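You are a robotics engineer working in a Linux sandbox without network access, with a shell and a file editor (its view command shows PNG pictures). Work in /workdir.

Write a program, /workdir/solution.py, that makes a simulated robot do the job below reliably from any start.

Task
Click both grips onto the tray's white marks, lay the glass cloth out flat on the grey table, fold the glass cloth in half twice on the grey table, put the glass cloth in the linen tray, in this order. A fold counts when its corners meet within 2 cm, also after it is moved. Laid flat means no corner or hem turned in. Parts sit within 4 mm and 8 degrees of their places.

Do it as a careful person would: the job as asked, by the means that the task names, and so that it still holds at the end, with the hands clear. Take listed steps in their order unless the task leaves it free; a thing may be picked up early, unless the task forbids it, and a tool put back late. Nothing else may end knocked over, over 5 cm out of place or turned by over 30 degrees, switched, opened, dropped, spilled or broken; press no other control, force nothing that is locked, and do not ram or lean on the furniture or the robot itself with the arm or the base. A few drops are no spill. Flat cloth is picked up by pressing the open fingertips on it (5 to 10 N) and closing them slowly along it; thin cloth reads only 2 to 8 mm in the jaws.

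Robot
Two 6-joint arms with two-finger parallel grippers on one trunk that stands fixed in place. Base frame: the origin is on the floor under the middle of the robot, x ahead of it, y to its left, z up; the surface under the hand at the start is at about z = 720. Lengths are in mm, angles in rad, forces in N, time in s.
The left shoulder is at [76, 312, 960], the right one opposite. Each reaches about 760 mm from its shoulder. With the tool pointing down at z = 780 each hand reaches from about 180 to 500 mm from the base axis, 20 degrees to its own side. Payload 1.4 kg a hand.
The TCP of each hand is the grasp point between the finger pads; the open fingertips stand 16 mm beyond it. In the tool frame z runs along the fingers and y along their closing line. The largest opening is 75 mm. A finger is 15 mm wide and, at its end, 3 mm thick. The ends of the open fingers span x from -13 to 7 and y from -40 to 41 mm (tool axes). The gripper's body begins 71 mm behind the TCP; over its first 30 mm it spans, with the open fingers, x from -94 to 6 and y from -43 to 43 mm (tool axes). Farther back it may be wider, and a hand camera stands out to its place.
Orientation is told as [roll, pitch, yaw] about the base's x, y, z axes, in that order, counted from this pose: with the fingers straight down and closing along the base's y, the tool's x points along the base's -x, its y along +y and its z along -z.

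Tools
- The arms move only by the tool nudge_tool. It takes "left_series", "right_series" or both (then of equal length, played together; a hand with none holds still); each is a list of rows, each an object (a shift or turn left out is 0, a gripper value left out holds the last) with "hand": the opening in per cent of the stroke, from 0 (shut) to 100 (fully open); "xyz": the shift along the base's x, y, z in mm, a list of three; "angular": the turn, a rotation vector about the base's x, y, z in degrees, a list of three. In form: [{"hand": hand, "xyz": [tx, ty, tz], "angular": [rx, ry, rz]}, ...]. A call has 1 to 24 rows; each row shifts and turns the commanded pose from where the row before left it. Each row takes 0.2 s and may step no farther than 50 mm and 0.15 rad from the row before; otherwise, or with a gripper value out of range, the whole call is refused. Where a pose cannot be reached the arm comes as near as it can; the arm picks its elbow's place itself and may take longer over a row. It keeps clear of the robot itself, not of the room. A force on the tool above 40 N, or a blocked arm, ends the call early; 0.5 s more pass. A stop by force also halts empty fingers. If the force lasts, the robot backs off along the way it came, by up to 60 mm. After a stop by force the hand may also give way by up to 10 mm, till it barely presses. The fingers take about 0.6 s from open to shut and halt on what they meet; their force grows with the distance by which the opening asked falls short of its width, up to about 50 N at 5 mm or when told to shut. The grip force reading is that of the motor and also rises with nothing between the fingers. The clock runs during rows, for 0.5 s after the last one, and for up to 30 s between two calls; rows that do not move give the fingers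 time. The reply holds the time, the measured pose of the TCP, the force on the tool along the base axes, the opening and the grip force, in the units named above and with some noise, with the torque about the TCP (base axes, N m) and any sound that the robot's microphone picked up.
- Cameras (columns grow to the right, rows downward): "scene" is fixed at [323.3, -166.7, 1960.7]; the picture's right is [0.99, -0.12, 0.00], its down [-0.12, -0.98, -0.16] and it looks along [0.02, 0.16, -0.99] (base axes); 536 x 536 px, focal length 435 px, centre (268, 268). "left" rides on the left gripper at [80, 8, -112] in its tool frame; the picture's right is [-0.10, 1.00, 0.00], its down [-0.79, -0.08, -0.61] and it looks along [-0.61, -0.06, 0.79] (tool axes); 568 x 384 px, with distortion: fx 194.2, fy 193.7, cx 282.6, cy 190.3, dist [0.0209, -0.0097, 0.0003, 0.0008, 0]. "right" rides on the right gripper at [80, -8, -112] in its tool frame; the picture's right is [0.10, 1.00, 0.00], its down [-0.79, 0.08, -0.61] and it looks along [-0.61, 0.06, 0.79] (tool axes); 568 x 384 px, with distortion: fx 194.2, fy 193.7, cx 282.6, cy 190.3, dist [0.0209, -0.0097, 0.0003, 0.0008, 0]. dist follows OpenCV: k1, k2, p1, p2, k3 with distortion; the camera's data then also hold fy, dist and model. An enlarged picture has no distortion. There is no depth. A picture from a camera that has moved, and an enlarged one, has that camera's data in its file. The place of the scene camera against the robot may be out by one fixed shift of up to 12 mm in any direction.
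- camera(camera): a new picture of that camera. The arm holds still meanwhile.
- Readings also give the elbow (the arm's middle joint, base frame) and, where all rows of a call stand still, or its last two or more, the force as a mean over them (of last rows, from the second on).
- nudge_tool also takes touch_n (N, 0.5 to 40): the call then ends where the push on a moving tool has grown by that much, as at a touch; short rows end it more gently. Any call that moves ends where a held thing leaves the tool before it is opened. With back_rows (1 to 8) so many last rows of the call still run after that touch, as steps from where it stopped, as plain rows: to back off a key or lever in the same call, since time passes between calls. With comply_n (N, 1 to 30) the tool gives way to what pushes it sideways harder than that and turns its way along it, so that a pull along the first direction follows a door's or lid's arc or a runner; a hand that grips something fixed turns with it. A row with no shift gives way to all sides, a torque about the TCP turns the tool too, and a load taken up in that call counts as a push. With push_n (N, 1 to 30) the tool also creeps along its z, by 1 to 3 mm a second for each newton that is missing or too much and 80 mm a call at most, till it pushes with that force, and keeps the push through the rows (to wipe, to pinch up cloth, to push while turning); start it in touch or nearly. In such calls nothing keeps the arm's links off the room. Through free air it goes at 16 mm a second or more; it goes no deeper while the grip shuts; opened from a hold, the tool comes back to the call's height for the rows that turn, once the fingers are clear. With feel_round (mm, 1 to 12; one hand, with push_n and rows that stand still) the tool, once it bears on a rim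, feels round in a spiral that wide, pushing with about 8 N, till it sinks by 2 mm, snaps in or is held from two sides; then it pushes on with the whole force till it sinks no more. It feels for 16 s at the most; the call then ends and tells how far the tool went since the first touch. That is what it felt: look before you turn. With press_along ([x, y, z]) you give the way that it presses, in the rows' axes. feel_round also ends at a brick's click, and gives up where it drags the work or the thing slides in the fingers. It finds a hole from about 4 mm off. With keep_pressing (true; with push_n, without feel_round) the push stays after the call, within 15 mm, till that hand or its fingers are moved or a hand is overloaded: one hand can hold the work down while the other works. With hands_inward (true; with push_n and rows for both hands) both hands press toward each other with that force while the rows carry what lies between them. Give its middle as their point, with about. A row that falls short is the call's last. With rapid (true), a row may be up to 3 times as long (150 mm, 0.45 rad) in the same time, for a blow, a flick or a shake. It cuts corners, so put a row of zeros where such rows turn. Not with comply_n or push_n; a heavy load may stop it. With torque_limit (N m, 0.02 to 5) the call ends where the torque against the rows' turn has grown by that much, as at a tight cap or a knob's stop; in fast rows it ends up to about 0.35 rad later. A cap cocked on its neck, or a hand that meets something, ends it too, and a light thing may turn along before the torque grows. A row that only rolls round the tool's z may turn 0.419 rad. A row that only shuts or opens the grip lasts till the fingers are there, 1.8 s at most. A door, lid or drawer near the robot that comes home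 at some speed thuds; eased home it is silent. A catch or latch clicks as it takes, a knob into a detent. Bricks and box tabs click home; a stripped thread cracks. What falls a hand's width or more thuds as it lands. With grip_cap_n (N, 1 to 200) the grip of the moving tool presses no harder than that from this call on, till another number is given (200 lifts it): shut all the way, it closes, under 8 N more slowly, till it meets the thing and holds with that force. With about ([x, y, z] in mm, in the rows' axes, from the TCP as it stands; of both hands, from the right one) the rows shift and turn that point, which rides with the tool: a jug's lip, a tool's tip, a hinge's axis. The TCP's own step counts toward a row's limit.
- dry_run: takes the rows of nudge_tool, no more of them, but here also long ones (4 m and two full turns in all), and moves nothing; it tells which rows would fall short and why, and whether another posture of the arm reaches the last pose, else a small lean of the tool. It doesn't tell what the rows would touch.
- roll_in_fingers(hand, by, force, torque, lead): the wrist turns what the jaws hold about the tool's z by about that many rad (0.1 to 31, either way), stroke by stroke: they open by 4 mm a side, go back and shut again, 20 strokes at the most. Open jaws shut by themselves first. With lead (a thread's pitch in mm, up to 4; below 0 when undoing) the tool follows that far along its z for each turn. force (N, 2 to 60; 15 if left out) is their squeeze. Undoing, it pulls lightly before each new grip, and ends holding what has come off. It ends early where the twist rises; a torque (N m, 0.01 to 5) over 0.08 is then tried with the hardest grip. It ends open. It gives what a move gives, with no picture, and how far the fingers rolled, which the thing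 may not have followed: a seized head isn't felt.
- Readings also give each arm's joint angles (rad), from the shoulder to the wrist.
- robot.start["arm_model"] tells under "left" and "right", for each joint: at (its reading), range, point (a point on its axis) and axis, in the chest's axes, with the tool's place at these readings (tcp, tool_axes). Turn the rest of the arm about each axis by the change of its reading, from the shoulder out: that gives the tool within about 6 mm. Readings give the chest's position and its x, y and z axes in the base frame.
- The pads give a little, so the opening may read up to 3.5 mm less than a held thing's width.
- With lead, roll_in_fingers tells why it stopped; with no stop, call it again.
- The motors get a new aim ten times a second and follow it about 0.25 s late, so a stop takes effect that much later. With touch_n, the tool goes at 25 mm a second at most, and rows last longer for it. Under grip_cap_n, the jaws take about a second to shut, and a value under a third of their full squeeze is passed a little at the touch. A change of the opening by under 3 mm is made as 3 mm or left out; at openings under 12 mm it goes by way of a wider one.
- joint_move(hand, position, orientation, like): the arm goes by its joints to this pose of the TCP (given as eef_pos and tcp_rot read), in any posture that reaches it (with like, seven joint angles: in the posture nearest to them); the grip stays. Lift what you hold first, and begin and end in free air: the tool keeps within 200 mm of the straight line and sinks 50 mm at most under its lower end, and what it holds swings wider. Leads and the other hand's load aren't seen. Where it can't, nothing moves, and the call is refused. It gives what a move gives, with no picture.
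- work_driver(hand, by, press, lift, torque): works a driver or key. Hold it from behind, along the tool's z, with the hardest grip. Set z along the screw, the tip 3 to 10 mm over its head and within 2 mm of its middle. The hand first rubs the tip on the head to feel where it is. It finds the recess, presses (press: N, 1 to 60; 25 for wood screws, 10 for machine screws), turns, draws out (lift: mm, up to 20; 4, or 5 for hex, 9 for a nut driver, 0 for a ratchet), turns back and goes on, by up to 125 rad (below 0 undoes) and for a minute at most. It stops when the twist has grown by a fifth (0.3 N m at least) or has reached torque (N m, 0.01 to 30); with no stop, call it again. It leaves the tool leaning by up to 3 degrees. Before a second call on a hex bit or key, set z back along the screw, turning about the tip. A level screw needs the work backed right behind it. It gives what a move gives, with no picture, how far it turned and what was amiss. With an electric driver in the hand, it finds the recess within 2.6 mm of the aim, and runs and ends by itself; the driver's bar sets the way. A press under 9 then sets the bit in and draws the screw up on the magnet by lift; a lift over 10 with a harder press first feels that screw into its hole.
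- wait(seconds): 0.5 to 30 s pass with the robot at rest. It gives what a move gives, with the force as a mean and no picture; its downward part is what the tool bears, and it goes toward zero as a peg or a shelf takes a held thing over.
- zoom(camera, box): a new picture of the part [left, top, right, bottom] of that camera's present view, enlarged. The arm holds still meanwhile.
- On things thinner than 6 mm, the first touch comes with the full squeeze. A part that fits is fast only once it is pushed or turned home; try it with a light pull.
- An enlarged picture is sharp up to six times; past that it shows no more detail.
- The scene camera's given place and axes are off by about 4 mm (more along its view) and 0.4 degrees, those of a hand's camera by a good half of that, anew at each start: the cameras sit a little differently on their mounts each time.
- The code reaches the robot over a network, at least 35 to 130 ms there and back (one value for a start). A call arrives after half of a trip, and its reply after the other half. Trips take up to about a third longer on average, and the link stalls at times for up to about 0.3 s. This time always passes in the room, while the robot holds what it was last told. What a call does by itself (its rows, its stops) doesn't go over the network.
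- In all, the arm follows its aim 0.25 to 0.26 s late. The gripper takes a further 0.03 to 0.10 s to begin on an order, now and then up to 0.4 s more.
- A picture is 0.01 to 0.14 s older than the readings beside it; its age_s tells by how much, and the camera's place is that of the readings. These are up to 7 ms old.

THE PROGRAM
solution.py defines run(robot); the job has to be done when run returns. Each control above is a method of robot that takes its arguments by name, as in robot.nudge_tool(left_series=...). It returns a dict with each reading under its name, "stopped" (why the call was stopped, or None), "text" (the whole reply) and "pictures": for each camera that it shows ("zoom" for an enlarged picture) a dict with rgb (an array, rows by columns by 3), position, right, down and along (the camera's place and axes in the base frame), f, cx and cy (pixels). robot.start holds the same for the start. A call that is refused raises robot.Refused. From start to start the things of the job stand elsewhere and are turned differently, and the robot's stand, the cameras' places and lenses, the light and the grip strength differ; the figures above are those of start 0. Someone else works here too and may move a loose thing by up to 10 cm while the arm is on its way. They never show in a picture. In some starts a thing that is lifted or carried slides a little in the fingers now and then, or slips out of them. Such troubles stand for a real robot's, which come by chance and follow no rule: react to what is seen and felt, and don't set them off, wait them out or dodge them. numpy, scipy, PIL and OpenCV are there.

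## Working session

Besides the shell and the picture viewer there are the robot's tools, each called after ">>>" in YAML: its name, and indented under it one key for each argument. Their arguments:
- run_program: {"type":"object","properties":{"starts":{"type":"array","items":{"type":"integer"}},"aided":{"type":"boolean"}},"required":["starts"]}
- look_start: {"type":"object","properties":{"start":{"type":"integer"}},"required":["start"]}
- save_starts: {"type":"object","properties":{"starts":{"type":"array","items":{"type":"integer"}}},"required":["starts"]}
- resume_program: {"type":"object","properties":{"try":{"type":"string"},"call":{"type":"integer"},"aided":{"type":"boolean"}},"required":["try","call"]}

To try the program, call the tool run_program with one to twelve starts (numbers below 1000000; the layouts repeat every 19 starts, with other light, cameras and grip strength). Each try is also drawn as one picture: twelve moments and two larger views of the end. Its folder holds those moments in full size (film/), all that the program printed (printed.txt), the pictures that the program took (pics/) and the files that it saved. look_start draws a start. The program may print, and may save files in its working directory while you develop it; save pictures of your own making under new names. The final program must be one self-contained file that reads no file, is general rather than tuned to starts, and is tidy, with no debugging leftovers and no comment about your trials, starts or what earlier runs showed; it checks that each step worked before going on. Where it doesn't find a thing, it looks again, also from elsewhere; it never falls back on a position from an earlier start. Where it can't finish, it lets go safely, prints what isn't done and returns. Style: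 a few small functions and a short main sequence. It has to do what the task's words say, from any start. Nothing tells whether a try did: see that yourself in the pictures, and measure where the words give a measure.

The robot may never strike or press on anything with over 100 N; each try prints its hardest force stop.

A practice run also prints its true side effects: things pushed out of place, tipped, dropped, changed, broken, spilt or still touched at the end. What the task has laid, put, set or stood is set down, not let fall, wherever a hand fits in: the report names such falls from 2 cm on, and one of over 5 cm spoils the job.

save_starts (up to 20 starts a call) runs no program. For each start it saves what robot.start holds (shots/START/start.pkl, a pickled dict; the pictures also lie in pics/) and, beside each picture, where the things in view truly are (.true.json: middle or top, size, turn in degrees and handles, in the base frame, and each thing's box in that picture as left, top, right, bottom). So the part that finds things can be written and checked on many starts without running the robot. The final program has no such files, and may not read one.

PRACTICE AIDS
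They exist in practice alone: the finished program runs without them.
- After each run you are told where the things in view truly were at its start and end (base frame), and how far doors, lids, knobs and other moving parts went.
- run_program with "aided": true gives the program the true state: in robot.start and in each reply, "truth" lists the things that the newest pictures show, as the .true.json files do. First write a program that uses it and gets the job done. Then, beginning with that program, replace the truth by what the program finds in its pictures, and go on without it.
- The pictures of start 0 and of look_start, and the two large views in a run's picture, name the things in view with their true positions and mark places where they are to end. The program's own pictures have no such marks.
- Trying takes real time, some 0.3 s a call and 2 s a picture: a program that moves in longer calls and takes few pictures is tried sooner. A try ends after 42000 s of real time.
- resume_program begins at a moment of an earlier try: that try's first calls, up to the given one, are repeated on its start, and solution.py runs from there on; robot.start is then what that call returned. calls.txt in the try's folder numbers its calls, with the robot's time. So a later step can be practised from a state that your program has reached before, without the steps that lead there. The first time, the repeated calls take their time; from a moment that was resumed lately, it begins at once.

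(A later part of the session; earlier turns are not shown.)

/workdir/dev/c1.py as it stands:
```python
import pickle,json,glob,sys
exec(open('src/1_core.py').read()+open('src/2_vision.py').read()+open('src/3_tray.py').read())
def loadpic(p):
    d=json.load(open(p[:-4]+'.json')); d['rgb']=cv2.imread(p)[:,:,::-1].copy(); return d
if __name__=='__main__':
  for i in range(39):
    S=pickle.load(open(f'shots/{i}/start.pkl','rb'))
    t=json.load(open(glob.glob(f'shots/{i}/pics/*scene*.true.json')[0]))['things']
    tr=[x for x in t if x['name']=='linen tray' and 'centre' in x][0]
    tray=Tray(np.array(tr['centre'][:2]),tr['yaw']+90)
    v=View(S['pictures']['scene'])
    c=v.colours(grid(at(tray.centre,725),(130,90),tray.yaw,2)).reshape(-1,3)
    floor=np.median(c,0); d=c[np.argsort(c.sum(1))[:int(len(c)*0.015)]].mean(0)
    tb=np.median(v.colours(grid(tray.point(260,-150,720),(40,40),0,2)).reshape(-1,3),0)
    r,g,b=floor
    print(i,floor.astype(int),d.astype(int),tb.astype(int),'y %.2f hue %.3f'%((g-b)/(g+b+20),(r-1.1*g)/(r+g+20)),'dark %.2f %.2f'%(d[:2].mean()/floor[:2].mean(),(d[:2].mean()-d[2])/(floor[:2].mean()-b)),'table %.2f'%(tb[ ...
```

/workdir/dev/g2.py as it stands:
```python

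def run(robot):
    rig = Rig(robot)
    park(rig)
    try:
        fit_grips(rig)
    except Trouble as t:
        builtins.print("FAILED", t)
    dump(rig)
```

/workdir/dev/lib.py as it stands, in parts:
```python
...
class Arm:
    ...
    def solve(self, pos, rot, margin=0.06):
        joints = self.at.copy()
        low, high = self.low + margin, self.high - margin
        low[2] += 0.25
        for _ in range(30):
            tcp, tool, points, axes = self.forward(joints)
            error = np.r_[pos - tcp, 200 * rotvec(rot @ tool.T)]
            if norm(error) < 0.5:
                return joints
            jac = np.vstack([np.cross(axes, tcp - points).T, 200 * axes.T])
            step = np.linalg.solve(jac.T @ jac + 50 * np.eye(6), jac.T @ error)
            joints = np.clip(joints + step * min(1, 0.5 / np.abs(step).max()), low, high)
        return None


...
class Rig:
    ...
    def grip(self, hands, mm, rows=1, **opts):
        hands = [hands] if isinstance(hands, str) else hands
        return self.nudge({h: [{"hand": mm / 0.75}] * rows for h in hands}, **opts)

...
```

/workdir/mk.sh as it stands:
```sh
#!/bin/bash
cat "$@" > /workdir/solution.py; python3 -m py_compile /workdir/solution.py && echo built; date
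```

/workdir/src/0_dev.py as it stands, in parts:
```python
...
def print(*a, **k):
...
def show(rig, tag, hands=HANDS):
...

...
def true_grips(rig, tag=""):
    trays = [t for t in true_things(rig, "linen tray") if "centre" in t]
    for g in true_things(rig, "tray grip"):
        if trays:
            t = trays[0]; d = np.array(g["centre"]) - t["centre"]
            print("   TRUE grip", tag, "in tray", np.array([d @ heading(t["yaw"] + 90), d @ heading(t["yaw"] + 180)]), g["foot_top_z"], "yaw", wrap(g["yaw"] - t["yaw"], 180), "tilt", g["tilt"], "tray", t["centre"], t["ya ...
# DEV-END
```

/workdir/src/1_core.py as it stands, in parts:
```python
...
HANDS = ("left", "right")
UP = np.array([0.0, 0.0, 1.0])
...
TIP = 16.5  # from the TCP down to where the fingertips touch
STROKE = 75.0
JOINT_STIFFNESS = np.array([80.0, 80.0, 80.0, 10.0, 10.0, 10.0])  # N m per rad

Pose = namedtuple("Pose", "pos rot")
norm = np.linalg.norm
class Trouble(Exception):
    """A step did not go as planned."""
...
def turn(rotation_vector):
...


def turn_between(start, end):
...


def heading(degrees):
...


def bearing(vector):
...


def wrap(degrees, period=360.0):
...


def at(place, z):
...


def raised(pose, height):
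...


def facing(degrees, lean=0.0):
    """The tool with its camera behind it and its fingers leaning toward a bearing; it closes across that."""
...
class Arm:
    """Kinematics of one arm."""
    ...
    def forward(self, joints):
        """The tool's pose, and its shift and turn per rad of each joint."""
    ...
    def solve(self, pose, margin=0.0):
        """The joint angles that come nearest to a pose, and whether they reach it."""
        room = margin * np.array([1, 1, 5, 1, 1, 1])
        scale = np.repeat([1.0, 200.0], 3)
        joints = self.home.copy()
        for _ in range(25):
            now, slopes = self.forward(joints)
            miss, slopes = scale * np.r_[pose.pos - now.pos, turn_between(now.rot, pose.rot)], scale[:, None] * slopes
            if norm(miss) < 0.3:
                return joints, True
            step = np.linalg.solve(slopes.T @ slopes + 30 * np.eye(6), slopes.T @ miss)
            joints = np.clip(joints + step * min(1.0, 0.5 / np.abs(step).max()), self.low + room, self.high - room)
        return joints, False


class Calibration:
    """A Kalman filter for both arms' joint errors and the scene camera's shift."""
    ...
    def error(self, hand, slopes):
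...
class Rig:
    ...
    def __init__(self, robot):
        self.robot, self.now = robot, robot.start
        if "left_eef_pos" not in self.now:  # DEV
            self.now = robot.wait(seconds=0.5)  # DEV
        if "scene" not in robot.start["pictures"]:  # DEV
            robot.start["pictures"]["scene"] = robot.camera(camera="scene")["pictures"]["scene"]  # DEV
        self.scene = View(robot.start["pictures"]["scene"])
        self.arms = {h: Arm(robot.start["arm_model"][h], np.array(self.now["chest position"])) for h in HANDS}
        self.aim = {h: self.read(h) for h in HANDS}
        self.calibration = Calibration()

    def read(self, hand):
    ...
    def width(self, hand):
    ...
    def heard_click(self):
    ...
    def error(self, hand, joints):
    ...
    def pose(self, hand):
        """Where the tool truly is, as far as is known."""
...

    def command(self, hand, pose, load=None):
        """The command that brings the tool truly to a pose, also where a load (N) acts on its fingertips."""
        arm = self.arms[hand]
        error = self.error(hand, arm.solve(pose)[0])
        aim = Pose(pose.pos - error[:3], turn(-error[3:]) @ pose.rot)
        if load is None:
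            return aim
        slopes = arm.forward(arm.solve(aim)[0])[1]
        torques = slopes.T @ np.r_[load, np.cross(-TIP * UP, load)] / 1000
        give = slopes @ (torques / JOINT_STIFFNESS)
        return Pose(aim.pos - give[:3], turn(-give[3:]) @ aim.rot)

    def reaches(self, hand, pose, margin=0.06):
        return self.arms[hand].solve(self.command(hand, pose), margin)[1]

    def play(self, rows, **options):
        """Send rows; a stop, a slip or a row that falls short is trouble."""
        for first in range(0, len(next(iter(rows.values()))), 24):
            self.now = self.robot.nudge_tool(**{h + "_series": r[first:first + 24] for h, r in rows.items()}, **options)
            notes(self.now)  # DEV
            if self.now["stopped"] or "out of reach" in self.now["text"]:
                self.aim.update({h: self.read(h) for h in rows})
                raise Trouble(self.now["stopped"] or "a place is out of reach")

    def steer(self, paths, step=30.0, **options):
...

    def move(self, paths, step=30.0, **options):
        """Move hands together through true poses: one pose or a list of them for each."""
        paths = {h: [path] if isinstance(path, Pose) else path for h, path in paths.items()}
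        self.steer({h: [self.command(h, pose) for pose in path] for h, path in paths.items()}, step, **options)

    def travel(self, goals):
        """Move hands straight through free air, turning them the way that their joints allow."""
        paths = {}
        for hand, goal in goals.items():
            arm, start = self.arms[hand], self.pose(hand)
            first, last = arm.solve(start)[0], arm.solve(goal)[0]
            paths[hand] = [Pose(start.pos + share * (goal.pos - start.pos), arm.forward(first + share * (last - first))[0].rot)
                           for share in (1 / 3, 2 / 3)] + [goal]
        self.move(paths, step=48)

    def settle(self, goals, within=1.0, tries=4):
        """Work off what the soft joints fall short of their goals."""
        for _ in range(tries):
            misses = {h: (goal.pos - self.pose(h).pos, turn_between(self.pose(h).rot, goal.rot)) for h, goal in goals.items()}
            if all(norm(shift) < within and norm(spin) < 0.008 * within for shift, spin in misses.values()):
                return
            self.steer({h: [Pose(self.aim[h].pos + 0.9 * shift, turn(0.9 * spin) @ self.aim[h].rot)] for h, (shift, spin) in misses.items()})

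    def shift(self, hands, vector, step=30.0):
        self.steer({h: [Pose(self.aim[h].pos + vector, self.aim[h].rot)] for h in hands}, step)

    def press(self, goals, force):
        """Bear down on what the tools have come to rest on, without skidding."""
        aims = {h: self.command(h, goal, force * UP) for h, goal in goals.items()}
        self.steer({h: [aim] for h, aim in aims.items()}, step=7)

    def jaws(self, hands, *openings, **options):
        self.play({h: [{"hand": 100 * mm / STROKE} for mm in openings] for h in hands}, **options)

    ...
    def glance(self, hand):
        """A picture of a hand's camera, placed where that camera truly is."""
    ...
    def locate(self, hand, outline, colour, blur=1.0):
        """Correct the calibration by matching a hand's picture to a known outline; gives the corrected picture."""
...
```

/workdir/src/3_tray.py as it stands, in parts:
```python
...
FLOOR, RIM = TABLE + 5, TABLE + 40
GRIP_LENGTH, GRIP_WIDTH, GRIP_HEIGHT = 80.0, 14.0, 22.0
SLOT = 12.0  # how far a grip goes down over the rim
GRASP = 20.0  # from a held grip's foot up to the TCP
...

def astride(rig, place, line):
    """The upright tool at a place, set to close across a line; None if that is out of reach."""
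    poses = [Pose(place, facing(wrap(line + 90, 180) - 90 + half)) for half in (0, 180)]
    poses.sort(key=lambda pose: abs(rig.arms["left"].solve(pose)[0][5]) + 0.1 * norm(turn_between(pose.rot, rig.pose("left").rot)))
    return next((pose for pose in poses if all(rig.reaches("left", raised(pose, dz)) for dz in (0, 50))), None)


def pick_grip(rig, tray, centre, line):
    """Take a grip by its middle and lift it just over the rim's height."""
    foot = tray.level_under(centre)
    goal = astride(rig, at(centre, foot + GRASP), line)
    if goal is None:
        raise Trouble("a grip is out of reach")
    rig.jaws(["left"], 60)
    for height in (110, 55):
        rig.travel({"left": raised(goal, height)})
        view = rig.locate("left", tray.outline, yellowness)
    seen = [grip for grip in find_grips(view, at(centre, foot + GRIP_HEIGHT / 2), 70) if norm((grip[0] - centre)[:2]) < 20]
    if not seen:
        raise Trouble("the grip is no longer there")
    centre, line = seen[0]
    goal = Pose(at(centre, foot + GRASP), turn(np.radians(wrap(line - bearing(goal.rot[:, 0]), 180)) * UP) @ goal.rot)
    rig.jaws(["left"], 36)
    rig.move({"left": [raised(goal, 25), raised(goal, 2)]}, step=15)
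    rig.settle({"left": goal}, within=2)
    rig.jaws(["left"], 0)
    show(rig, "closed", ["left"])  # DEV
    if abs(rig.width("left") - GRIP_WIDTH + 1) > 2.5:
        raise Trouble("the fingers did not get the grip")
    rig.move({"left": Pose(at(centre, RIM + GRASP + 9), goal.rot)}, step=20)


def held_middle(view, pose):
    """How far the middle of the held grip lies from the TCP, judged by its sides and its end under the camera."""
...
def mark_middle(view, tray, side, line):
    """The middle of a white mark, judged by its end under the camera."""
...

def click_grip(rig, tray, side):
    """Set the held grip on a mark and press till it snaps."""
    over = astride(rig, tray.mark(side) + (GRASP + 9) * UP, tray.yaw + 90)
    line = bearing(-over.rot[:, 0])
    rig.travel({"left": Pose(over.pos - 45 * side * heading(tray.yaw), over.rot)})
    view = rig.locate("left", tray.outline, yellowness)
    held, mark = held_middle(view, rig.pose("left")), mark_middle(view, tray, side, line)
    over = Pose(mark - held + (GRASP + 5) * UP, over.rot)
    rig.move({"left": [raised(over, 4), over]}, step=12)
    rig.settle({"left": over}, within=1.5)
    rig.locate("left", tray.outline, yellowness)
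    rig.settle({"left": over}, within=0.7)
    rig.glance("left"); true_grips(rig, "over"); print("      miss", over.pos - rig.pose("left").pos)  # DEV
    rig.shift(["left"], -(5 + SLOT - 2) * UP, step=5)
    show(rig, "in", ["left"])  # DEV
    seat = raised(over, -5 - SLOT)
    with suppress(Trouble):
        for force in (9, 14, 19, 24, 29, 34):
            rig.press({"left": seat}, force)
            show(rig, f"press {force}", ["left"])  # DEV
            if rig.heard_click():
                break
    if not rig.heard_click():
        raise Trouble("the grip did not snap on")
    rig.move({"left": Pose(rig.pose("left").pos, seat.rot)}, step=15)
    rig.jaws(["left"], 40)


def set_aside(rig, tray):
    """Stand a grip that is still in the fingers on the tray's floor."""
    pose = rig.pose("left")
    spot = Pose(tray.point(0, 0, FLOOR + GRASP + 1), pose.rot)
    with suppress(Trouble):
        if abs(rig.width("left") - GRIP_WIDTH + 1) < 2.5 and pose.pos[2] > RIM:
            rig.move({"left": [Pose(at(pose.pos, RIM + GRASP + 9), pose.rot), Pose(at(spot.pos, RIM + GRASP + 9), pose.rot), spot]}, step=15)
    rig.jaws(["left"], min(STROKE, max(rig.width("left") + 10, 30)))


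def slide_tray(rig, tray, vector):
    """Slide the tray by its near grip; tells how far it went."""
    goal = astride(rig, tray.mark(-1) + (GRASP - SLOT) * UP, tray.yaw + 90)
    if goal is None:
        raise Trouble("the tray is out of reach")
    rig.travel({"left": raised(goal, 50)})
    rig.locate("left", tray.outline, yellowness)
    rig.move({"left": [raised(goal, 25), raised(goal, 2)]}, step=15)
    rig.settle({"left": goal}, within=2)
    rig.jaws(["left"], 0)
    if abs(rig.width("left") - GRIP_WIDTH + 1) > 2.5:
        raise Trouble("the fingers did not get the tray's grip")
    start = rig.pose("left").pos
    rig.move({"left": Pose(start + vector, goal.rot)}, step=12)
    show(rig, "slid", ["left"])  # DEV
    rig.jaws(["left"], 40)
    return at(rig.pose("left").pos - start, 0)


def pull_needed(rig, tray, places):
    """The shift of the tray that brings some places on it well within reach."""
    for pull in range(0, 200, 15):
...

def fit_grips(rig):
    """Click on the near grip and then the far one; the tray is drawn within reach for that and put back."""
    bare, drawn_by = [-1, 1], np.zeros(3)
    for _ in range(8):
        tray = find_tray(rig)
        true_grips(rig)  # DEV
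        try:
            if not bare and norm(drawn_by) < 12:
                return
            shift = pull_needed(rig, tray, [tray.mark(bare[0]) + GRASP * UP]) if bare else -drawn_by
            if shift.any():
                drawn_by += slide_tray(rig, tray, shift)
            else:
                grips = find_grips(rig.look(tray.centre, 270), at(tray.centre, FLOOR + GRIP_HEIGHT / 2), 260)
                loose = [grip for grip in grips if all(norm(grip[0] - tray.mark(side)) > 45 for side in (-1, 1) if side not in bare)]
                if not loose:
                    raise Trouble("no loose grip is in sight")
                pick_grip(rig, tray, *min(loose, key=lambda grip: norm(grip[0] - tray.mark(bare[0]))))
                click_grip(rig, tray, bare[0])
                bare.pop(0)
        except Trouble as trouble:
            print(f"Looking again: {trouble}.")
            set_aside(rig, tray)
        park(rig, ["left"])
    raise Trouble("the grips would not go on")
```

View /workdir/m.png

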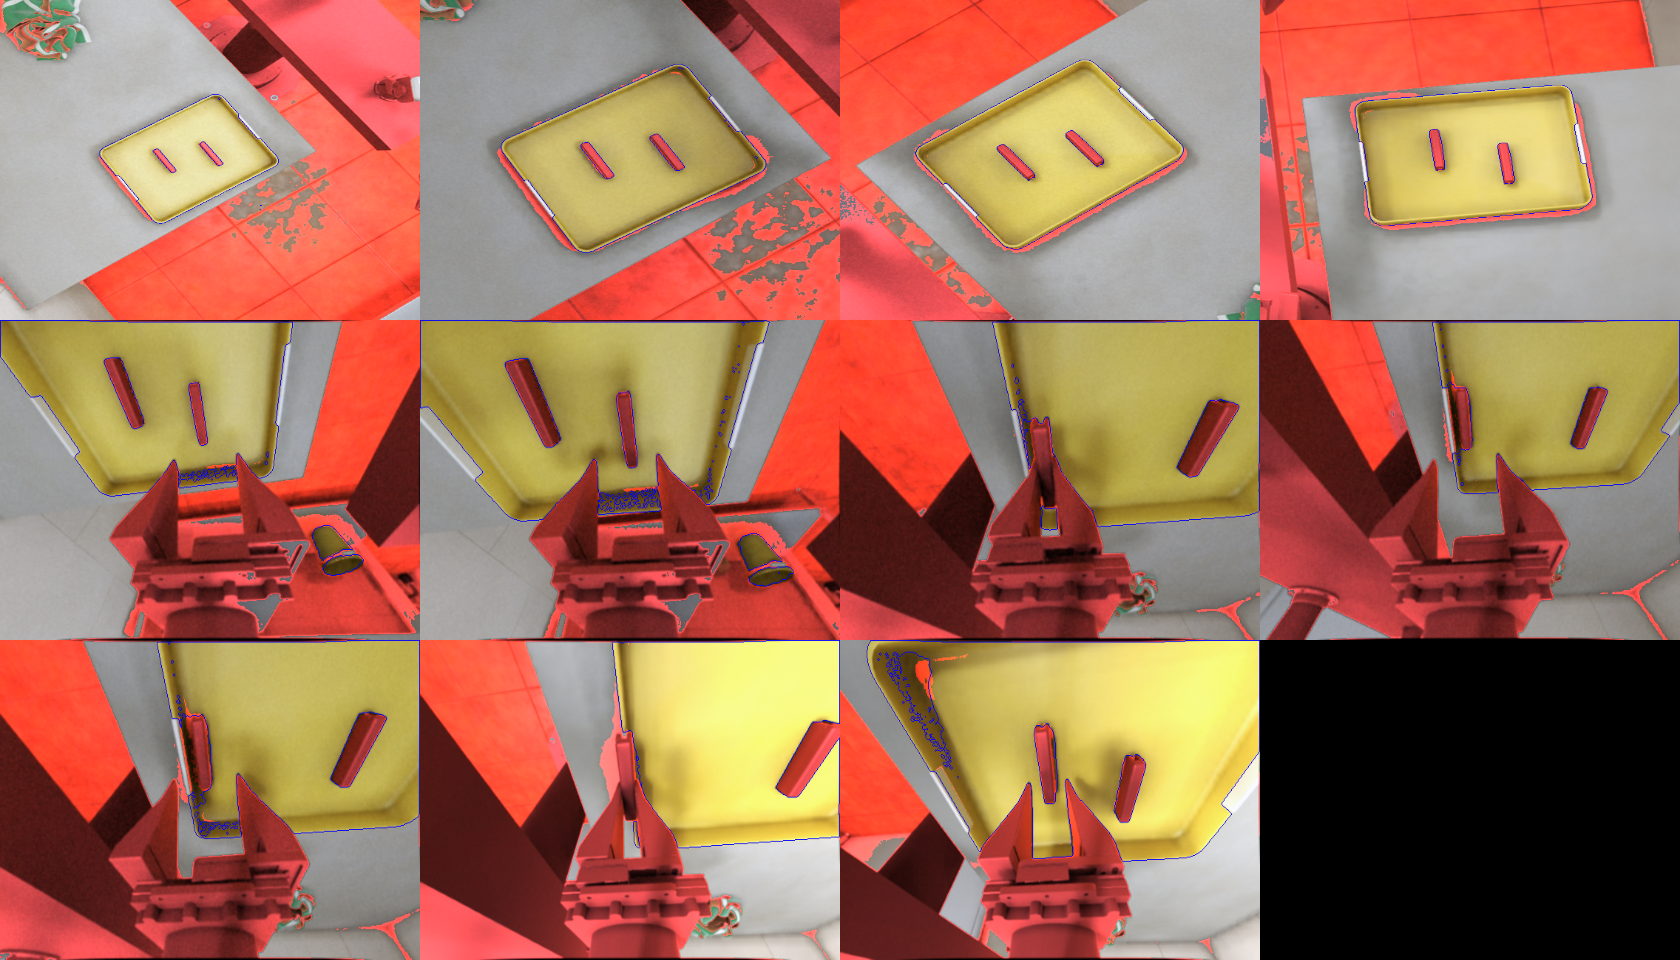

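>>> run_program:
  starts: [1,2,4,9]
  aided: true

```text
start 1: the program crashed; ended at 62 s after 54 calls; force stops 0; side effects: linen grip1 is still touched; picture: runs/016_start1/film.png
truly, at the start (base frame, mm): linen tray middle [440.0, 248.0, 740.0], turned -91.0 degrees; tray grip middle [391.0, 270.0, 736.0], turned -91.0 degrees; tray grip middle [490.0, 227.0, 736.0], turned -91.0 degrees; glass cloth middle [489.0, -268.0, 738.0], its own corners [[434.0, -154.0, 721.0], [576.0, -178.0, 721.0], [482.0, -300.0, 743.0], [325.0, -360.0, 722.0]], 30% lying open; grey table top [597.0, -61.0, 720.0], turned -90.0 degrees; linen tray top [440.0, 248.0, 725.0], turned -1.0 degrees
truly, at the end (base frame, mm): linen tray middle [433.0, 246.0, 740.0], turned -92.0 degrees; tray grip middle [271.0, 252.0, 759.0], turned -92.0 degrees; tray grip middle [479.0, 224.0, 777.0], turned -92.0 degrees; glass cloth middle [489.0, -268.0, 738.0], its own corners [[434.0, -154.0, 721.0], [576.0, -178.0, 721.0], [482.0, -300.0, 743.0], [325.0, -360.0, 722.0]], 30% lying open; grey table top [597.0, -61.0, 720.0], turned -90.0 degrees; linen tray top [433.0, 246.0, 725.0], turned -2.0 degrees
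Traceback (most recent call last):
  File "solution.py", line 676, in run
    fit_grips(rig)
    ~~~~~~~~~^^^^^
  File "solution.py", line 664, in fit_grips
    click_grip(rig, tray, bare[0])
    ~~~~~~~~~~^^^^^^^^^^^^^^^^^^^^
  File "solution.py", line 584, in click_grip
    line = bearing(-over.rot[:, 0])
                    ^^^^^^^^
AttributeError: 'NoneType' object has no attribute 'rot'

start 2: the program ran to its end; ended at 70 s after 64 calls; force stops 0; side effects: none; picture: runs/016_start2/film.png
truly, at the start (base frame, mm): linen tray middle [405.0, 291.0, 740.0], turned -80.0 degrees; tray grip middle [352.0, 303.0, 736.0], turned -80.0 degrees; tray grip middle [457.0, 280.0, 736.0], turned -80.0 degrees; glass cloth middle [439.0, -218.0, 738.0], its own corners [[384.0, -104.0, 721.0], [526.0, -128.0, 721.0], [432.0, -250.0, 743.0], [275.0, -310.0, 722.0]], 30% lying open; grey table top [547.0, -11.0, 720.0], turned -90.0 degrees; linen tray top [405.0, 291.0, 725.0], turned 10.0 degrees
truly, at the end (base frame, mm): linen tray middle [405.0, 291.0, 740.0], turned -80.0 degrees; tray grip middle [244.0, 263.0, 759.0], turned -80.0 degrees; tray grip middle [565.0, 319.0, 759.0], turned -80.0 degrees; glass cloth middle [439.0, -218.0, 738.0], its own corners [[384.0, -104.0, 721.0], [526.0, -128.0, 721.0], [432.0, -250.0, 743.0], [275.0, -310.0, 722.0]], 30% lying open; grey table top [547.0, -11.0, 720.0], turned -90.0 degrees; linen tray top [405.0, 291.0, 725.0], turned 10.0 degrees

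start 4: the program ran to its end; ended at 109 s after 101 calls; force stops 1, the hardest at 45 N; side effects: none; picture: runs/016_start4/film.png
truly, at the start (base frame, mm): linen tray middle [390.0, 259.0, 740.0], turned -89.0 degrees; tray grip middle [339.0, 278.0, 736.0], turned -89.0 degrees; tray grip middle [440.0, 240.0, 736.0], turned -89.0 degrees; glass cloth middle [439.0, -268.0, 738.0], its own corners [[384.0, -154.0, 721.0], [526.0, -178.0, 721.0], [432.0, -300.0, 743.0], [275.0, -360.0, 722.0]], 30% lying open; grey table top [547.0, -61.0, 720.0], turned -90.0 degrees; linen tray top [390.0, 259.0, 725.0], turned 1.0 degrees
truly, at the end (base frame, mm): linen tray middle [390.0, 259.0, 740.0], turned -89.0 degrees; tray grip middle [227.0, 257.0, 759.0], turned -89.0 degrees; tray grip middle [553.0, 261.0, 759.0], turned -89.0 degrees; glass cloth middle [439.0, -268.0, 738.0], its own corners [[384.0, -154.0, 721.0], [526.0, -178.0, 721.0], [432.0, -300.0, 743.0], [275.0, -360.0, 722.0]], 30% lying open; grey table top [547.0, -61.0, 720.0], turned -90.0 degrees; linen tray top [390.0, 259.0, 725.0], turned 1.0 degrees

start 9: the program crashed; ended at 64 s after 53 calls; force stops 0; side effects: linen grip1 is still touched; picture: runs/016_start9/film.png
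truly, at the start (base frame, mm): linen tray middle [505.0, 218.0, 740.0], turned -92.0 degrees; tray grip middle [456.0, 240.0, 736.0], turned -92.0 degrees; tray grip middle [555.0, 196.0, 736.0], turned -92.0 degrees; glass cloth middle [539.0, -318.0, 738.0], its own corners [[484.0, -204.0, 721.0], [626.0, -228.0, 721.0], [532.0, -350.0, 743.0], [375.0, -410.0, 722.0]], 30% lying open; grey table top [647.0, -111.0, 720.0], turned -90.0 degrees; linen tray top [505.0, 218.0, 725.0], turned -2.0 degrees
truly, at the end (base frame, mm): linen tray middle [420.0, 215.0, 740.0], turned -93.0 degrees; tray grip middle [257.0, 225.0, 759.0], turned -93.0 degrees; tray grip middle [468.0, 193.0, 778.0], turned -93.0 degrees; glass cloth middle [539.0, -318.0, 738.0], its own corners [[484.0, -204.0, 721.0], [626.0, -228.0, 721.0], [532.0, -350.0, 743.0], [375.0, -410.0, 722.0]], 30% lying open; grey table top [647.0, -111.0, 720.0], turned -90.0 degrees; linen tray top [420.0, 215.0, 725.0], turned -3.0 degrees
Traceback (most recent call last):
  File "solution.py", line 676, in run
    fit_grips(rig)
    ~~~~~~~~~^^^^^
  File "solution.py", line 664, in fit_grips
    click_grip(rig, tray, bare[0])
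    ~~~~~~~~~~^^^^^^^^^^^^^^^^^^^^
  File "solution.py", line 584, in click_grip
    line = bearing(-over.rot[:, 0])
                    ^^^^^^^^
AttributeError: 'NoneType' object has no attribute 'rot'
```

```bash
cd /workdir; cat runs/016_start4/log.txt | cut -c1-190 | grep -v "^   TRUE grip  in" | head -90
```

```text
   tray [383.2 263.2] 0.81 674 [([390.0, 259.0, 740.0], 1.0)]
      grip [332.4 282.8 736. ] 18.1 81.8 90.4
      grip [432.4 243.1 736. ] 18.3 80.6 90.1
   locate#1 left chg [-8.6  7.1  0.5] [-0.2  1.6 -0.6] err [0. 0. 0.] [0. 0. 0.] sd [2.7 0.4 1.6] [0.3 0.7 0.2] fit 434 / 1311 chi 1.3
   locate#2 left chg [0.8 0.8 0.5] [ 0.2  0.  -0.1] err [-8.4  7.2  0.4] [-0.2  1.6 -0.6] sd [2.1 0.5 1.1] [0.3 0.6 0.2] fit 306 / 1626 chi 0.6
      grip [332.9 280.3 736. ] 16.8 84.8 90.6
closed t=16.0 left [332.3 280.7 745. ] lag [-0.4  1.4  0.8] [ 0.1 -0.1  0. ] F [-1.7  0.9  1. ] w 13.3
   locate#3 left chg [1.  0.8 0.4] [ 0.1  0.4 -0. ] err [-7.4  8.9  1. ] [ 0.3  1.6 -0.8] sd [0.7 1.  1.1] [0.4 0.3 0.3] fit 287 / 1243 chi 0.6
      held 0.0 0.7 width 14.8
      mark 0.1 0.49 1.04
   locate#4 left chg [ 0.4 -0.1  0.1] [-0.  -0.  -0.1] err [-6.  10.6  1.3] [ 0.7  2.  -0.8] sd [0.5 1.1 1.1] [0.4 0.3 0.4] fit 278 / 595 chi 0.0
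   TRUE grip over in tray [-163.     1.8] [764.0, 786.0] yaw 0.0 tilt 0 tray [390.0, 259.0, 740.0] 1.0
   TRUE grip over in tray [ 49.7 -19.9] [725.0, 747.0] yaw 0.0 tilt 0 tray [390.0, 259.0, 740.0] 1.0
      miss [-0.7  0.1 -0.1]
in t=25.1 left [222.1 259.5 780. ] lag [ 0.8 -0.8  8.8] [-0.1  0.   0. ] F [-4.1  2.6 21.8] w 13.3
press 9 t=26.1 left [220.4 259.4 777.8] lag [ 9.   0.3 15.4] [ 1.4 -1.6  0.2] F [-2.1  1.6 29.5] w 13.3
press 14 t=26.9 left [219.1 259.5 777.2] lag [12.2  1.6 17.9] [ 2.2 -2.2  0. ] F [-1.5  1.7 33.3] w 13.3
   note: 27.9 ['stopped in row 1 (left hand): the force on the tool passed its limit at 45 N (the readings are from after the stop); the commanded pose is now the mea']
Looking again: the grip did not snap on.
   tray [383.2 263.3] 0.81 711 [([390.0, 259.0, 740.0], 1.0)]
      grip [382.2 259.2 736. ] 18.6 81.0 90.9
      grip [432.4 243.2 736. ] 18.4 80.9 90.3
   locate#5 left chg [-0.3 -0.6 -0.6] [-0.2  0.1 -0. ] err [-6.6  9.   1.8] [ 0.2  2.  -0.9] sd [0.7 1.3 0.3] [0.2 0.2 0.2] fit 269 / 1338 chi 0.1
   locate#6 left chg [-0.1 -0.1  0.1] [-0.1  0.1 -0.1] err [-6.6  8.4  1.1] [-0.   2.1 -0.9] sd [0.7 1.3 0.2] [0.2 0.2 0.2] fit 235 / 2076 chi 0.1
      grip [384.3 256.2 736. ] 17.7 86.9 90.9
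      grip [434.5 234.3 736. ] 24.6 96.1 92.4
closed t=48.9 left [383.9 256.2 744.4] lag [ 0.1 -4.3 -2.8] [-1.7 -0.1  0.2] F [-0.5  0.3  0.1] w 13.3
   locate#7 left chg [-0.1  0.9  0. ] [ 0.2 -0.1  0.2] err [-6.6  9.3  1. ] [ 0.2  2.2 -1. ] sd [0.6 1.2 1.1] [0.4 0.2 0.3] fit 283 / 1217 chi 0.2
      held -1.0 0.5 width 14.9
      mark 0.1 0.48 1.05
   locate#8 left chg [0.5 0.1 0.2] [ 0.1 -0.1 -0. ] err [-6.3 11.1  1.1] [ 0.6  2.  -0.8] sd [0.5 1.2 1.2] [0.4 0.3 0.4] fit 276 / 551 chi 0.1
   TRUE grip over in tray [-164.     1.9] [766.0, 788.0] yaw 0.0 tilt 0 tray [390.0, 259.0, 740.0] 1.0
   TRUE grip over in tray [ 49.7 -19.9] [725.0, 747.0] yaw 0.0 tilt 0 tray [390.0, 259.0, 740.0] 1.0
      miss [-0.1  0.2 -0.1]
in t=60.5 left [220.5 258.9 770.6] lag [ 0.  -4.9 -4.2] [-1.7 -0.  -0. ] F [-0.6  1.   1.1] w 13.3
   note: 61.8 ['heard: snap']
press 9 t=61.8 left [220.1 257.7 766.5] lag [ 8.4 -0.6  4.3] [ 0.5 -1.9  0.3] F [-4.   0.1 16.1] w 13.3
   tray [382.9 263.3] 0.71 666 [([390.0, 259.0, 740.0], 1.0)]
      grip [221.6 265.9 736. ] 17.7 92.4 89.1
      grip [432.6 243.4 736. ] 18.2 80.2 90.2
   locate#9 left chg [-0.4  0.1 -0.7] [-0.2  0.1  0.1] err [-6.6  9.5  1.8] [ 0.2  2.1 -0.9] sd [0.7 1.5 0.5] [0.2 0.2 0.2] fit 221 / 1389 chi 0.2
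   locate#10 left chg [-0.1 -0.3  0.2] [-0.   0.  -0.1] err [-6.8  9.6  1.1] [-0.   2.2 -0.8] sd [0.7 1.5 0.5] [0.3 0.2 0.3] fit 172 / 1033 chi 0.1
      grip [434.3 241.2 736. ] 17.0 86.8 90.6
closed t=80.5 left [433.8 241.7 744.1] lag [ 2.4 -5.8 -3.6] [-2.  -0.6 -0.1] F [0.4 0.4 1.2] w 13.3
   locate#11 left chg [ 0.  -0.4 -0.7] [-0.1 -0.   0.1] err [-6.8  8.7  1.5] [-0.2  2.2 -0.9] sd [0.5 1.9 1.2] [0.4 0.2 0.4] fit 244 / 907 chi 0.3
      held 0.2 0.4 width 13.4
      mark -1.4 0.48 1.05
   locate#12 left chg [ 0.1 -0.3 -0.1] [-0.1  0.  -0.1] err [-6.5  8.1  1. ] [-0.4  2.2 -0.7] sd [0.5 2.3 2. ] [0.5 0.2 0.4] fit 261 / 595 chi 0.1
   TRUE grip over in tray [-163.     0.8] [748.0, 770.0] yaw 0.0 tilt 0 tray [390.0, 259.0, 740.0] 1.0
   TRUE grip over in tray [162.1   3.2] [767.0, 789.0] yaw 0.0 tilt 0 tray [390.0, 259.0, 740.0] 1.0
      miss [-0.4 -0.2 -1.3]
in t=91.2 left [547.7 266.6 777. ] lag [ 0.3 -5.3 -1.5] [-1.6 -0.2 -0. ] F [-0.5  0.   0.7] w 13.3
press 9 t=93.4 left [546.2 264.7 765.7] lag [20.3  1.1 31.3] [ 0.6 -4.9 -0. ] F [-2.4  0.5 10.4] w 13.3
press 14 t=94.8 left [546.2 264.  763.3] lag [31.2  2.3 47.4] [ 1.5 -7.3 -0. ] F [ 2.8 -1.1 14.7] w 13.3
press 19 t=96.2 left [545.8 263.5 762.1] lag [41.8  3.7 64.5] [ 2.4 -9.1 -0.2] F [-3.1  0.4 20.1] w 13.3
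press 24 t=97.7 left [544.3 263.  759.6] lag [51.2  5.1 80.4] [  3.2 -10.9  -0.2] F [ 2.7  0.4 24.1] w 13.3
press 29 t=99.1 left [542.7 262.3 755. ] lag [60.5  6.4 94.1] [  4.  -12.2  -0.3] F [-3.1  0.2 29.2] w 13.3
   note: 100.5 ['heard: snap']
press 34 t=100.5 left [542.6 261.3 752.6] lag [ 71.4   7.3 110. ] [  4.7 -13.9  -0.4] F [-5.3 -0.2 34.9] w 13.3
   tray [383.  263.4] 0.73 661 [([390.0, 259.0, 740.0], 1.0)]
STATE {'state': [-0.00269, -0.00466, 0.00428, 0.03609, -0.01601, -0.01632, 0.0, 0.0, 0.0, 0.0, 0.0, 0.0, 2.17338, 7.4233, 0.45103]}
```

```bash
cd /workdir && for i in 1 2 9; do echo == $i; grep -E "held|mark|over|miss|slid|Look|note|press" runs/016_start$i/log.txt | cut -c1-170; done
```

```text
== 1
      held -1.7 -2.5 width 14.4
      mark -0.4 0.51 1.03
   TRUE grip over in tray [-164.1    3.1] [765.0, 787.0] yaw 0.0 tilt 1 tray [440.0, 248.0, 740.0] -1.0
   TRUE grip over in tray [ 50.4 -20.1] [725.0, 747.0] yaw 0.0 tilt 0 tray [440.0, 248.0, 740.0] -1.0
      miss [ 0.3 -0.4  0.3]
press 9 t=24.2 left [268.8 249.9 768.3] lag [8.5 0.7 8.3] [ 1.  -1.9  0.1] F [-0.6  0.7 11.7] w 13.3
press 14 t=25.0 left [269.1 250.6 767.7] lag [13.6  3.  12.2] [ 1.8 -3.   0.3] F [-0.3 -1.1 15.1] w 13.3
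   note: 25.8 ['heard: snap']
press 19 t=25.8 left [268.8 250.6 767. ] lag [18.2  4.6 15.9] [ 2.5 -4.1  0.3] F [-0.9 -1.6 18.6] w 13.3
slid t=42.0 left [260.7 252.9 768.4] lag [ 8.4 -0.7 -0. ] [-0.2 -0.8 -0.7] F [ 4.8  0.3 -0.3] w 13.3
== 2
      held -0.0 -0.9 width 14.8
      mark -0.6 0.5 1.02
   TRUE grip over in tray [-164.4    0.6] [764.0, 786.0] yaw 0.0 tilt 1 tray [405.0, 291.0, 740.0] 10.0
   TRUE grip over in tray [ 49.3 -19.9] [725.0, 747.0] yaw 0.0 tilt 0 tray [405.0, 291.0, 740.0] 10.0
      miss [ 0.1 -0.6 -0.1]
   note: 24.4 ['heard: snap']
press 9 t=24.4 left [247.  264.8 768.5] lag [7.2 1.6 6.7] [ 1.2 -1.5 -0.1] F [-2.6  1.5 13.8] w 13.3
      held 0.0 -0.9 width 13.8
      mark -1.4 0.53 1.02
   TRUE grip over in tray [-163.4    0.4] [748.0, 770.0] yaw 0.0 tilt 0 tray [405.0, 291.0, 740.0] 10.0
   TRUE grip over in tray [160.2   4.3] [762.0, 784.0] yaw 0.0 tilt 0 tray [405.0, 291.0, 740.0] 10.0
      miss [ 1.6 -0.1  4.1]
press 9 t=53.8 left [568.2 320.9 764.8] lag [17.9  4.9 31.4] [ 1.8 -4.4  0.1] F [2.8 0.8 9.1] w 13.3
press 14 t=55.2 left [568.2 320.4 763.4] lag [27.9  7.6 49.3] [ 2.8 -6.4 -0. ] F [ 2.8 -0.1 13.5] w 13.3
press 19 t=56.6 left [568.1 320.5 761. ] lag [37.8 11.2 66. ] [ 3.9 -8.3 -0.1] F [-3.   0.5 19. ] w 13.3
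press 24 t=58.0 left [567.7 320.1 759.5] lag [47.3 14.1 83.6] [  5.  -10.2  -0.2] F [ 0.8  0.  24. ] w 13.3
press 29 t=59.4 left [566.6 320.2 757. ] lag [ 56.2  17.6 100.2] [  6.  -11.5  -0.2] F [-1.  -0.3 29.3] w 13.3
   note: 60.8 ['heard: snap']
press 34 t=60.8 left [565.7 317.9 751. ] lag [ 65.2  18.6 113.3] [  6.9 -12.7  -0.4] F [-7.5  0.6 33.3] w 13.3
== 9
      held -0.5 1.0 width 14.1
      mark -0.1 0.56 1.04
   TRUE grip over in tray [-163.2    2.3] [767.0, 789.0] yaw 0.0 tilt 0 tray [505.0, 218.0, 740.0] -2.0
   TRUE grip over in tray [ 50.7 -20.2] [725.0, 747.0] yaw 0.0 tilt 0 tray [505.0, 218.0, 740.0] -2.0
      miss [ 0.5 -0.2  0.1]
press 9 t=22.9 left [333.  224.3 766.6] lag [10.3 -0.1 11.6] [ 1.  -2.5 -0.3] F [ 2.4 -1.6  6.2] w 13.2
   note: 23.8 ['heard: snap']
press 14 t=23.8 left [332.6 224.4 765.2] lag [16.3  1.2 17.3] [ 1.8 -3.9 -0.3] F [-4.1  3.5 13.9] w 13.2
slid t=42.6 left [246.7 226.2 767.1] lag [ 3.9 -1.7  0.3] [-0.2 -0.6 -0.8] F [5.2 0.2 0.7] w 13.4
```

```bash
cd /workdir && cat > dev/k1.py <<'EOF'
import sys; sys.path.insert(0,'dev')
from c1 import *
S=pickle.load(open('shots/0/start.pkl','rb'))
arm=Arm(S['arm_model']['left'],np.array(S['chest position']))
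print(np.degrees(arm.low),np.degrees(arm.high))
for y in (200,260,370):
  for f in (-90,90):
    for z in (745,790,830,860):
        ok=[x for x in range(100,620,5) if arm.solve(Pose(np.array([x,y,z],float),facing(f)),0.06)[1]]
        print(y,f,z,ok[:1],ok[-1:],end=' | ')
    print()
for x in (200,230,500,520,540,560,570): print(x,np.degrees(arm.solve(Pose(np.array([x,260,770.]),facing(-90)))[0]))
EOF
python3 dev/k1.py
```

```text
[-148.  -88.    2.  -88.    2. -118.] [173. 118. 175.  88. 178. 118.]
200 -90 745 [165] [575] | 200 -90 790 [140] [570] | 200 -90 830 [100] [560] | 200 -90 860 [100] [550] | 
200 90 745 [230] [590] | 200 90 790 [215] [585] | 200 90 830 [185] [580] | 200 90 860 [185] [565] | 
260 -90 745 [220] [585] | 260 -90 790 [200] [580] | 260 -90 830 [170] [575] | 260 -90 860 [110] [565] | 
260 90 745 [240] [595] | 260 90 790 [225] [590] | 260 90 830 [200] [580] | 260 90 860 [160] [570] | 
370 -90 745 [240] [590] | 370 -90 790 [225] [590] | 370 -90 830 [195] [580] | 370 -90 860 [155] [570] | 
370 90 745 [200] [580] | 370 90 790 [180] [575] | 370 90 830 [135] [570] | 370 90 860 [100] [555] | 
200 [ 31.    1.9 159.6  18.4  90.  -59. ]
230 [ 26.3   7.  153.8  19.2  90.  -63.7]
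500 [ 10.8  50.7  80.7  48.6  90.  -79.2]
520 [ 10.4  55.   72.4  52.6  90.  -79.6]
540 [  9.9  60.   62.6  57.4  90.  -80.1]
560 [  9.5  66.   50.7  63.2  90.  -80.5]
570 [  9.4  69.9  43.1  67.   90.  -80.6]
```

```bash
cd /workdir && python3 - <<'EOF'
s=open('src/1_core.py').read()
s=s.replace('''        room = margin * np.array([1, 1, 5, 1, 1, 1])
''','''        low, high = self.low + margin * np.array([1, 1, 5, 1, 1, 1]), self.high - margin
''').replace("self.low + room, self.high - room)","low, high)")
s=s.replace("JOINT_STIFFNESS = np.array([80.0, 80.0, 80.0, 10.0, 10.0, 10.0])","JOINT_STIFFNESS = np.array([70.0, 70.0, 70.0, 8.7, 8.7, 8.7])")
s=s.replace('''        self.calibration = Calibration()
''','''        self.trim = {h: np.zeros(6) for h in HANDS}  # what the joints' sag and friction take from a command just now
        self.calibration = Calibration()
''')
s=s.replace('''        error = self.error(hand, arm.solve(pose)[0])
        aim = Pose(pose.pos - error[:3], turn(-error[3:]) @ pose.rot)
        if load is None:
            return aim
        slopes = arm.forward(arm.solve(aim)[0])[1]
        torques = slopes.T @ np.r_[load, np.cross(-TIP * UP, load)] / 1000
        give = slopes @ (torques / JOINT_STIFFNESS)
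        return Pose(aim.pos - give[:3], turn(-give[3:]) @ aim.rot)

    def reaches(self, hand, pose, margin=0.06):
        return self.arms[hand].solve(self.command(hand, pose), margin)[1]
''','''        slopes = arm.forward(arm.solve(pose)[0])[1]
        torques = slopes.T @ np.r_[load, np.cross(-TIP * UP, load)] / 1000
        change = self.trim[hand] - self.calibration.error(hand, slopes) - slopes @ (torques / JOINT_STIFFNESS)
        return Pose(pose.pos + change[:3], turn(change[3:]) @ pose.rot)

    def reaches(self, hand, pose, margin=0.06):
        return self.arms[hand].solve(self.command(hand, pose), margin)[1]
''').replace("def command(self, hand, pose, load=None):","def command(self, hand, pose, load=(0.0, 0.0, 0.0)):")
s=s.replace('''                self.aim.update({h: self.read(h) for h in rows})
''','''                self.aim.update({h: self.read(h) for h in rows})
                self.jolted.update(rows)
''').replace('''        self.calibration = Calibration()
''','''        self.jolted = set()  # hands whose command is not known well since a stop
        self.calibration = Calibration()
''')
s=s.replace('''    def move(self, paths, step=30.0, **options):
        """Move hands together through true poses: one pose or a list of them for each."""''','''    def move(self, paths, step=30.0, load=(0.0, 0.0, 0.0), **options):
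        """Move hands together through true poses: one pose or a list of them for each."""''').replace("[self.command(h, pose) for pose in path]","[self.command(h, pose, load) for pose in path]")
s=s.replace('''            arm, start = self.arms[hand], self.pose(hand)
''','''            arm, start = self.arms[hand], self.pose(hand)
            self.trim[hand] = np.zeros(6)
            if hand in self.jolted:
                self.jolted.remove(hand)
                self.aim[hand] = self.read(hand)
''')
a=s.index("    def settle"); b=s.index("    def jaws")
s=s[:a]+'''    def settle(self, goals, within=1.0, tries=4):
        """Go to poses in free air and work off what the soft joints fall short of them."""
        self.move(goals, step=15)
        for _ in range(tries):
            misses = {h: np.r_[goal.pos - self.pose(h).pos, turn_between(self.pose(h).rot, goal.rot)] for h, goal in goals.items()}
            if all(norm(miss[:3]) < within and norm(miss[3:]) < 0.009 * within for miss in misses.values()):
                return
            for hand, miss in misses.items():
                self.trim[hand] += 0.9 * miss
            self.move(goals)

    def press(self, goals, force):
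        """Bear down on what the tools rest on at these poses, without skidding."""
        self.move(goals, step=7, load=force * UP)

'''+s[b:]
open('src/1_core.py','w').write(s)

s=open('src/3_tray.py').read()
a=s.index("def astride"); b=s.index("def pick_grip")
s=s[:a]+'''def astride(rig, place, line):
    """The upright tool at a place, set to close across a line."""
    poses = [Pose(place, facing(wrap(line + 90, 180) - 90 + half)) for half in (0, 180)]
    poses = [pose for pose in poses if rig.reaches("left", pose) and rig.reaches("left", raised(pose, 30))]
    if not poses:
        raise Trouble("a place on the tray is out of reach")
    return min(poses, key=lambda pose: abs(rig.arms["left"].solve(pose)[0][5]) + 0.2 * norm(turn_between(pose.rot, rig.pose("left").rot)))


def grasp(rig, goal):
    """Come down astride a grip and shut the fingers on it."""
    rig.jaws(["left"], 36)
    rig.settle({"left": raised(goal, 26)}, within=2)
    rig.settle({"left": goal}, within=2, tries=1)
    rig.jaws(["left"], 0)
    show(rig, "closed", ["left"])  # DEV
    if not holds_grip(rig):
        raise Trouble("the fingers did not get the grip")


def holds_grip(rig):
    return abs(rig.width("left") - GRIP_WIDTH + 1) < 2.5


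'''+s[b:]
s=s.replace('''    if goal is None:
        raise Trouble("a grip is out of reach")
''','').replace('''    if goal is None:
        raise Trouble("the tray is out of reach")
''','').replace("for height in (110, 55):","for height in (100, 55):")
a=s.index('''    rig.jaws(["left"], 36)
    rig.move({"left": [raised(goal, 25)'''); b=s.index('''    rig.move({"left": Pose(at(centre, RIM + GRASP + 9)''')
s=s[:a]+"    grasp(rig, goal)\n"+s[b:]
a=s.index("def click_grip"); b=s.index("def set_aside")
s=s[:a]+'''def slot_on(rig, seat):
    """Lower the held grip over the rim; where it lands on the rim's top, try a little to each side."""
    for offset in (0, 1.3, -1.3, 2.6, -2.6):
        goal = Pose(seat.pos + offset * seat.rot[:, 1], seat.rot)
        rig.settle({"left": raised(goal, SLOT + 4)}, within=0.8)
        rig.glance("left"); true_grips(rig, "over"); print("      miss", raised(goal, SLOT + 4).pos - rig.pose("left").pos)  # DEV
        rig.move({"left": raised(goal, 4)}, step=5, load=3 * UP)
        show(rig, f"in {offset} {rig.pose('left').pos - goal.pos}", ["left"])  # DEV
        if rig.pose("left").pos[2] < seat.pos[2] + 0.55 * SLOT:
            return goal
    raise Trouble("the grip would not go over the rim")


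def click_grip(rig, tray, side):
    """Set the held grip on a mark and press till it snaps."""
    over = astride(rig, tray.mark(side) + (GRASP + 9) * UP, tray.yaw + 90)
    rig.travel({"left": Pose(over.pos - 45 * side * heading(tray.yaw), over.rot)})
    view = rig.locate("left", tray.outline, yellowness)
    held, mark = held_middle(view, rig.pose("left")), mark_middle(view, tray, side, bearing(-over.rot[:, 0]))
    seat = Pose(mark - held + (GRASP - SLOT) * UP, over.rot)
    rig.settle({"left": raised(seat, SLOT + 7)}, within=2.5)
    rig.locate("left", tray.outline, yellowness)
    seat = slot_on(rig, seat)
    with suppress(Trouble):
        for force in (8, 12, 16, 20, 24, 28, 32):
            if not rig.heard_click():
                rig.press({"left": seat}, force)
                show(rig, f"press {force}", ["left"]); snap = rig.now; rig.glance("left"); true_grips(rig, "pressed")  # DEV
    if not rig.heard_click():
        raise Trouble("the grip did not snap on")
    rig.move({"left": seat}, step=15)
    rig.jaws(["left"], 40)


'''+s[b:]
s=s.replace('''if abs(rig.width("left") - GRIP_WIDTH + 1) < 2.5 and pose''','''if holds_grip(rig) and pose''')
a=s.index("def slide_tray"); b=s.index("def fit_grips")
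s=s[:a]+'''def slide_tray(rig, tray, vector):
    """Slide the tray by its near grip."""
    goal = astride(rig, tray.mark(-1) + (GRASP - SLOT) * UP, tray.yaw + 90)
    rig.travel({"left": raised(goal, 50)})
    rig.locate("left", tray.outline, yellowness)
    grasp(rig, goal)
    rig.settle({"left": Pose(goal.pos + vector, goal.rot)}, within=3, tries=2)
    show(rig, "slid", ["left"])  # DEV
    rig.jaws(["left"], 40)


def pull_needed(rig, tray):
    """How far the tray has to come nearer for its far mark to be within easy reach."""
    for pull in range(0, 200, 5):
        with suppress(Trouble):
            astride(rig, tray.mark(1) + (GRASP + 9) * UP + (25 - pull) * heading(0), tray.yaw + 90)
            return pull
    raise Trouble("the tray is out of reach")


'''+s[b:]
s=s.replace('''    bare, drawn_by = [-1, 1], np.zeros(3)''','''    bare, pulled = [-1, 1], 0.0''')
s=s.replace('''            if not bare and norm(drawn_by) < 12:
                return
            shift = pull_needed(rig, tray, [tray.mark(bare[0]) + GRASP * UP]) if bare else -drawn_by
            if shift.any():
                drawn_by += slide_tray(rig, tray, shift)
''','''            pull = pull_needed(rig, tray) if bare == [1] else 0 if bare else -pulled
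            if abs(pull) > 8:
                slide_tray(rig, tray, -pull * heading(0))
                pulled += pull
            elif not bare:
                return
''')
open('src/3_tray.py','w').write(s)
s=open('src/0_dev.py').read()
s=s.replace('''        if trays:
''','''        if trays and (not tag or g["centre"][2] > 740):
''').replace('''"tray", t["centre"], t["yaw"] + 90)''','''"tray", t["centre"][:2], t["yaw"] + 90)''')
open('src/0_dev.py','w').write(s)
EOF
./mk.sh src/1_core.py src/0_dev.py src/2_vision.py src/3_tray.py dev/g2.py
```

```text
built
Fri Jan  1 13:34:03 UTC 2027
```

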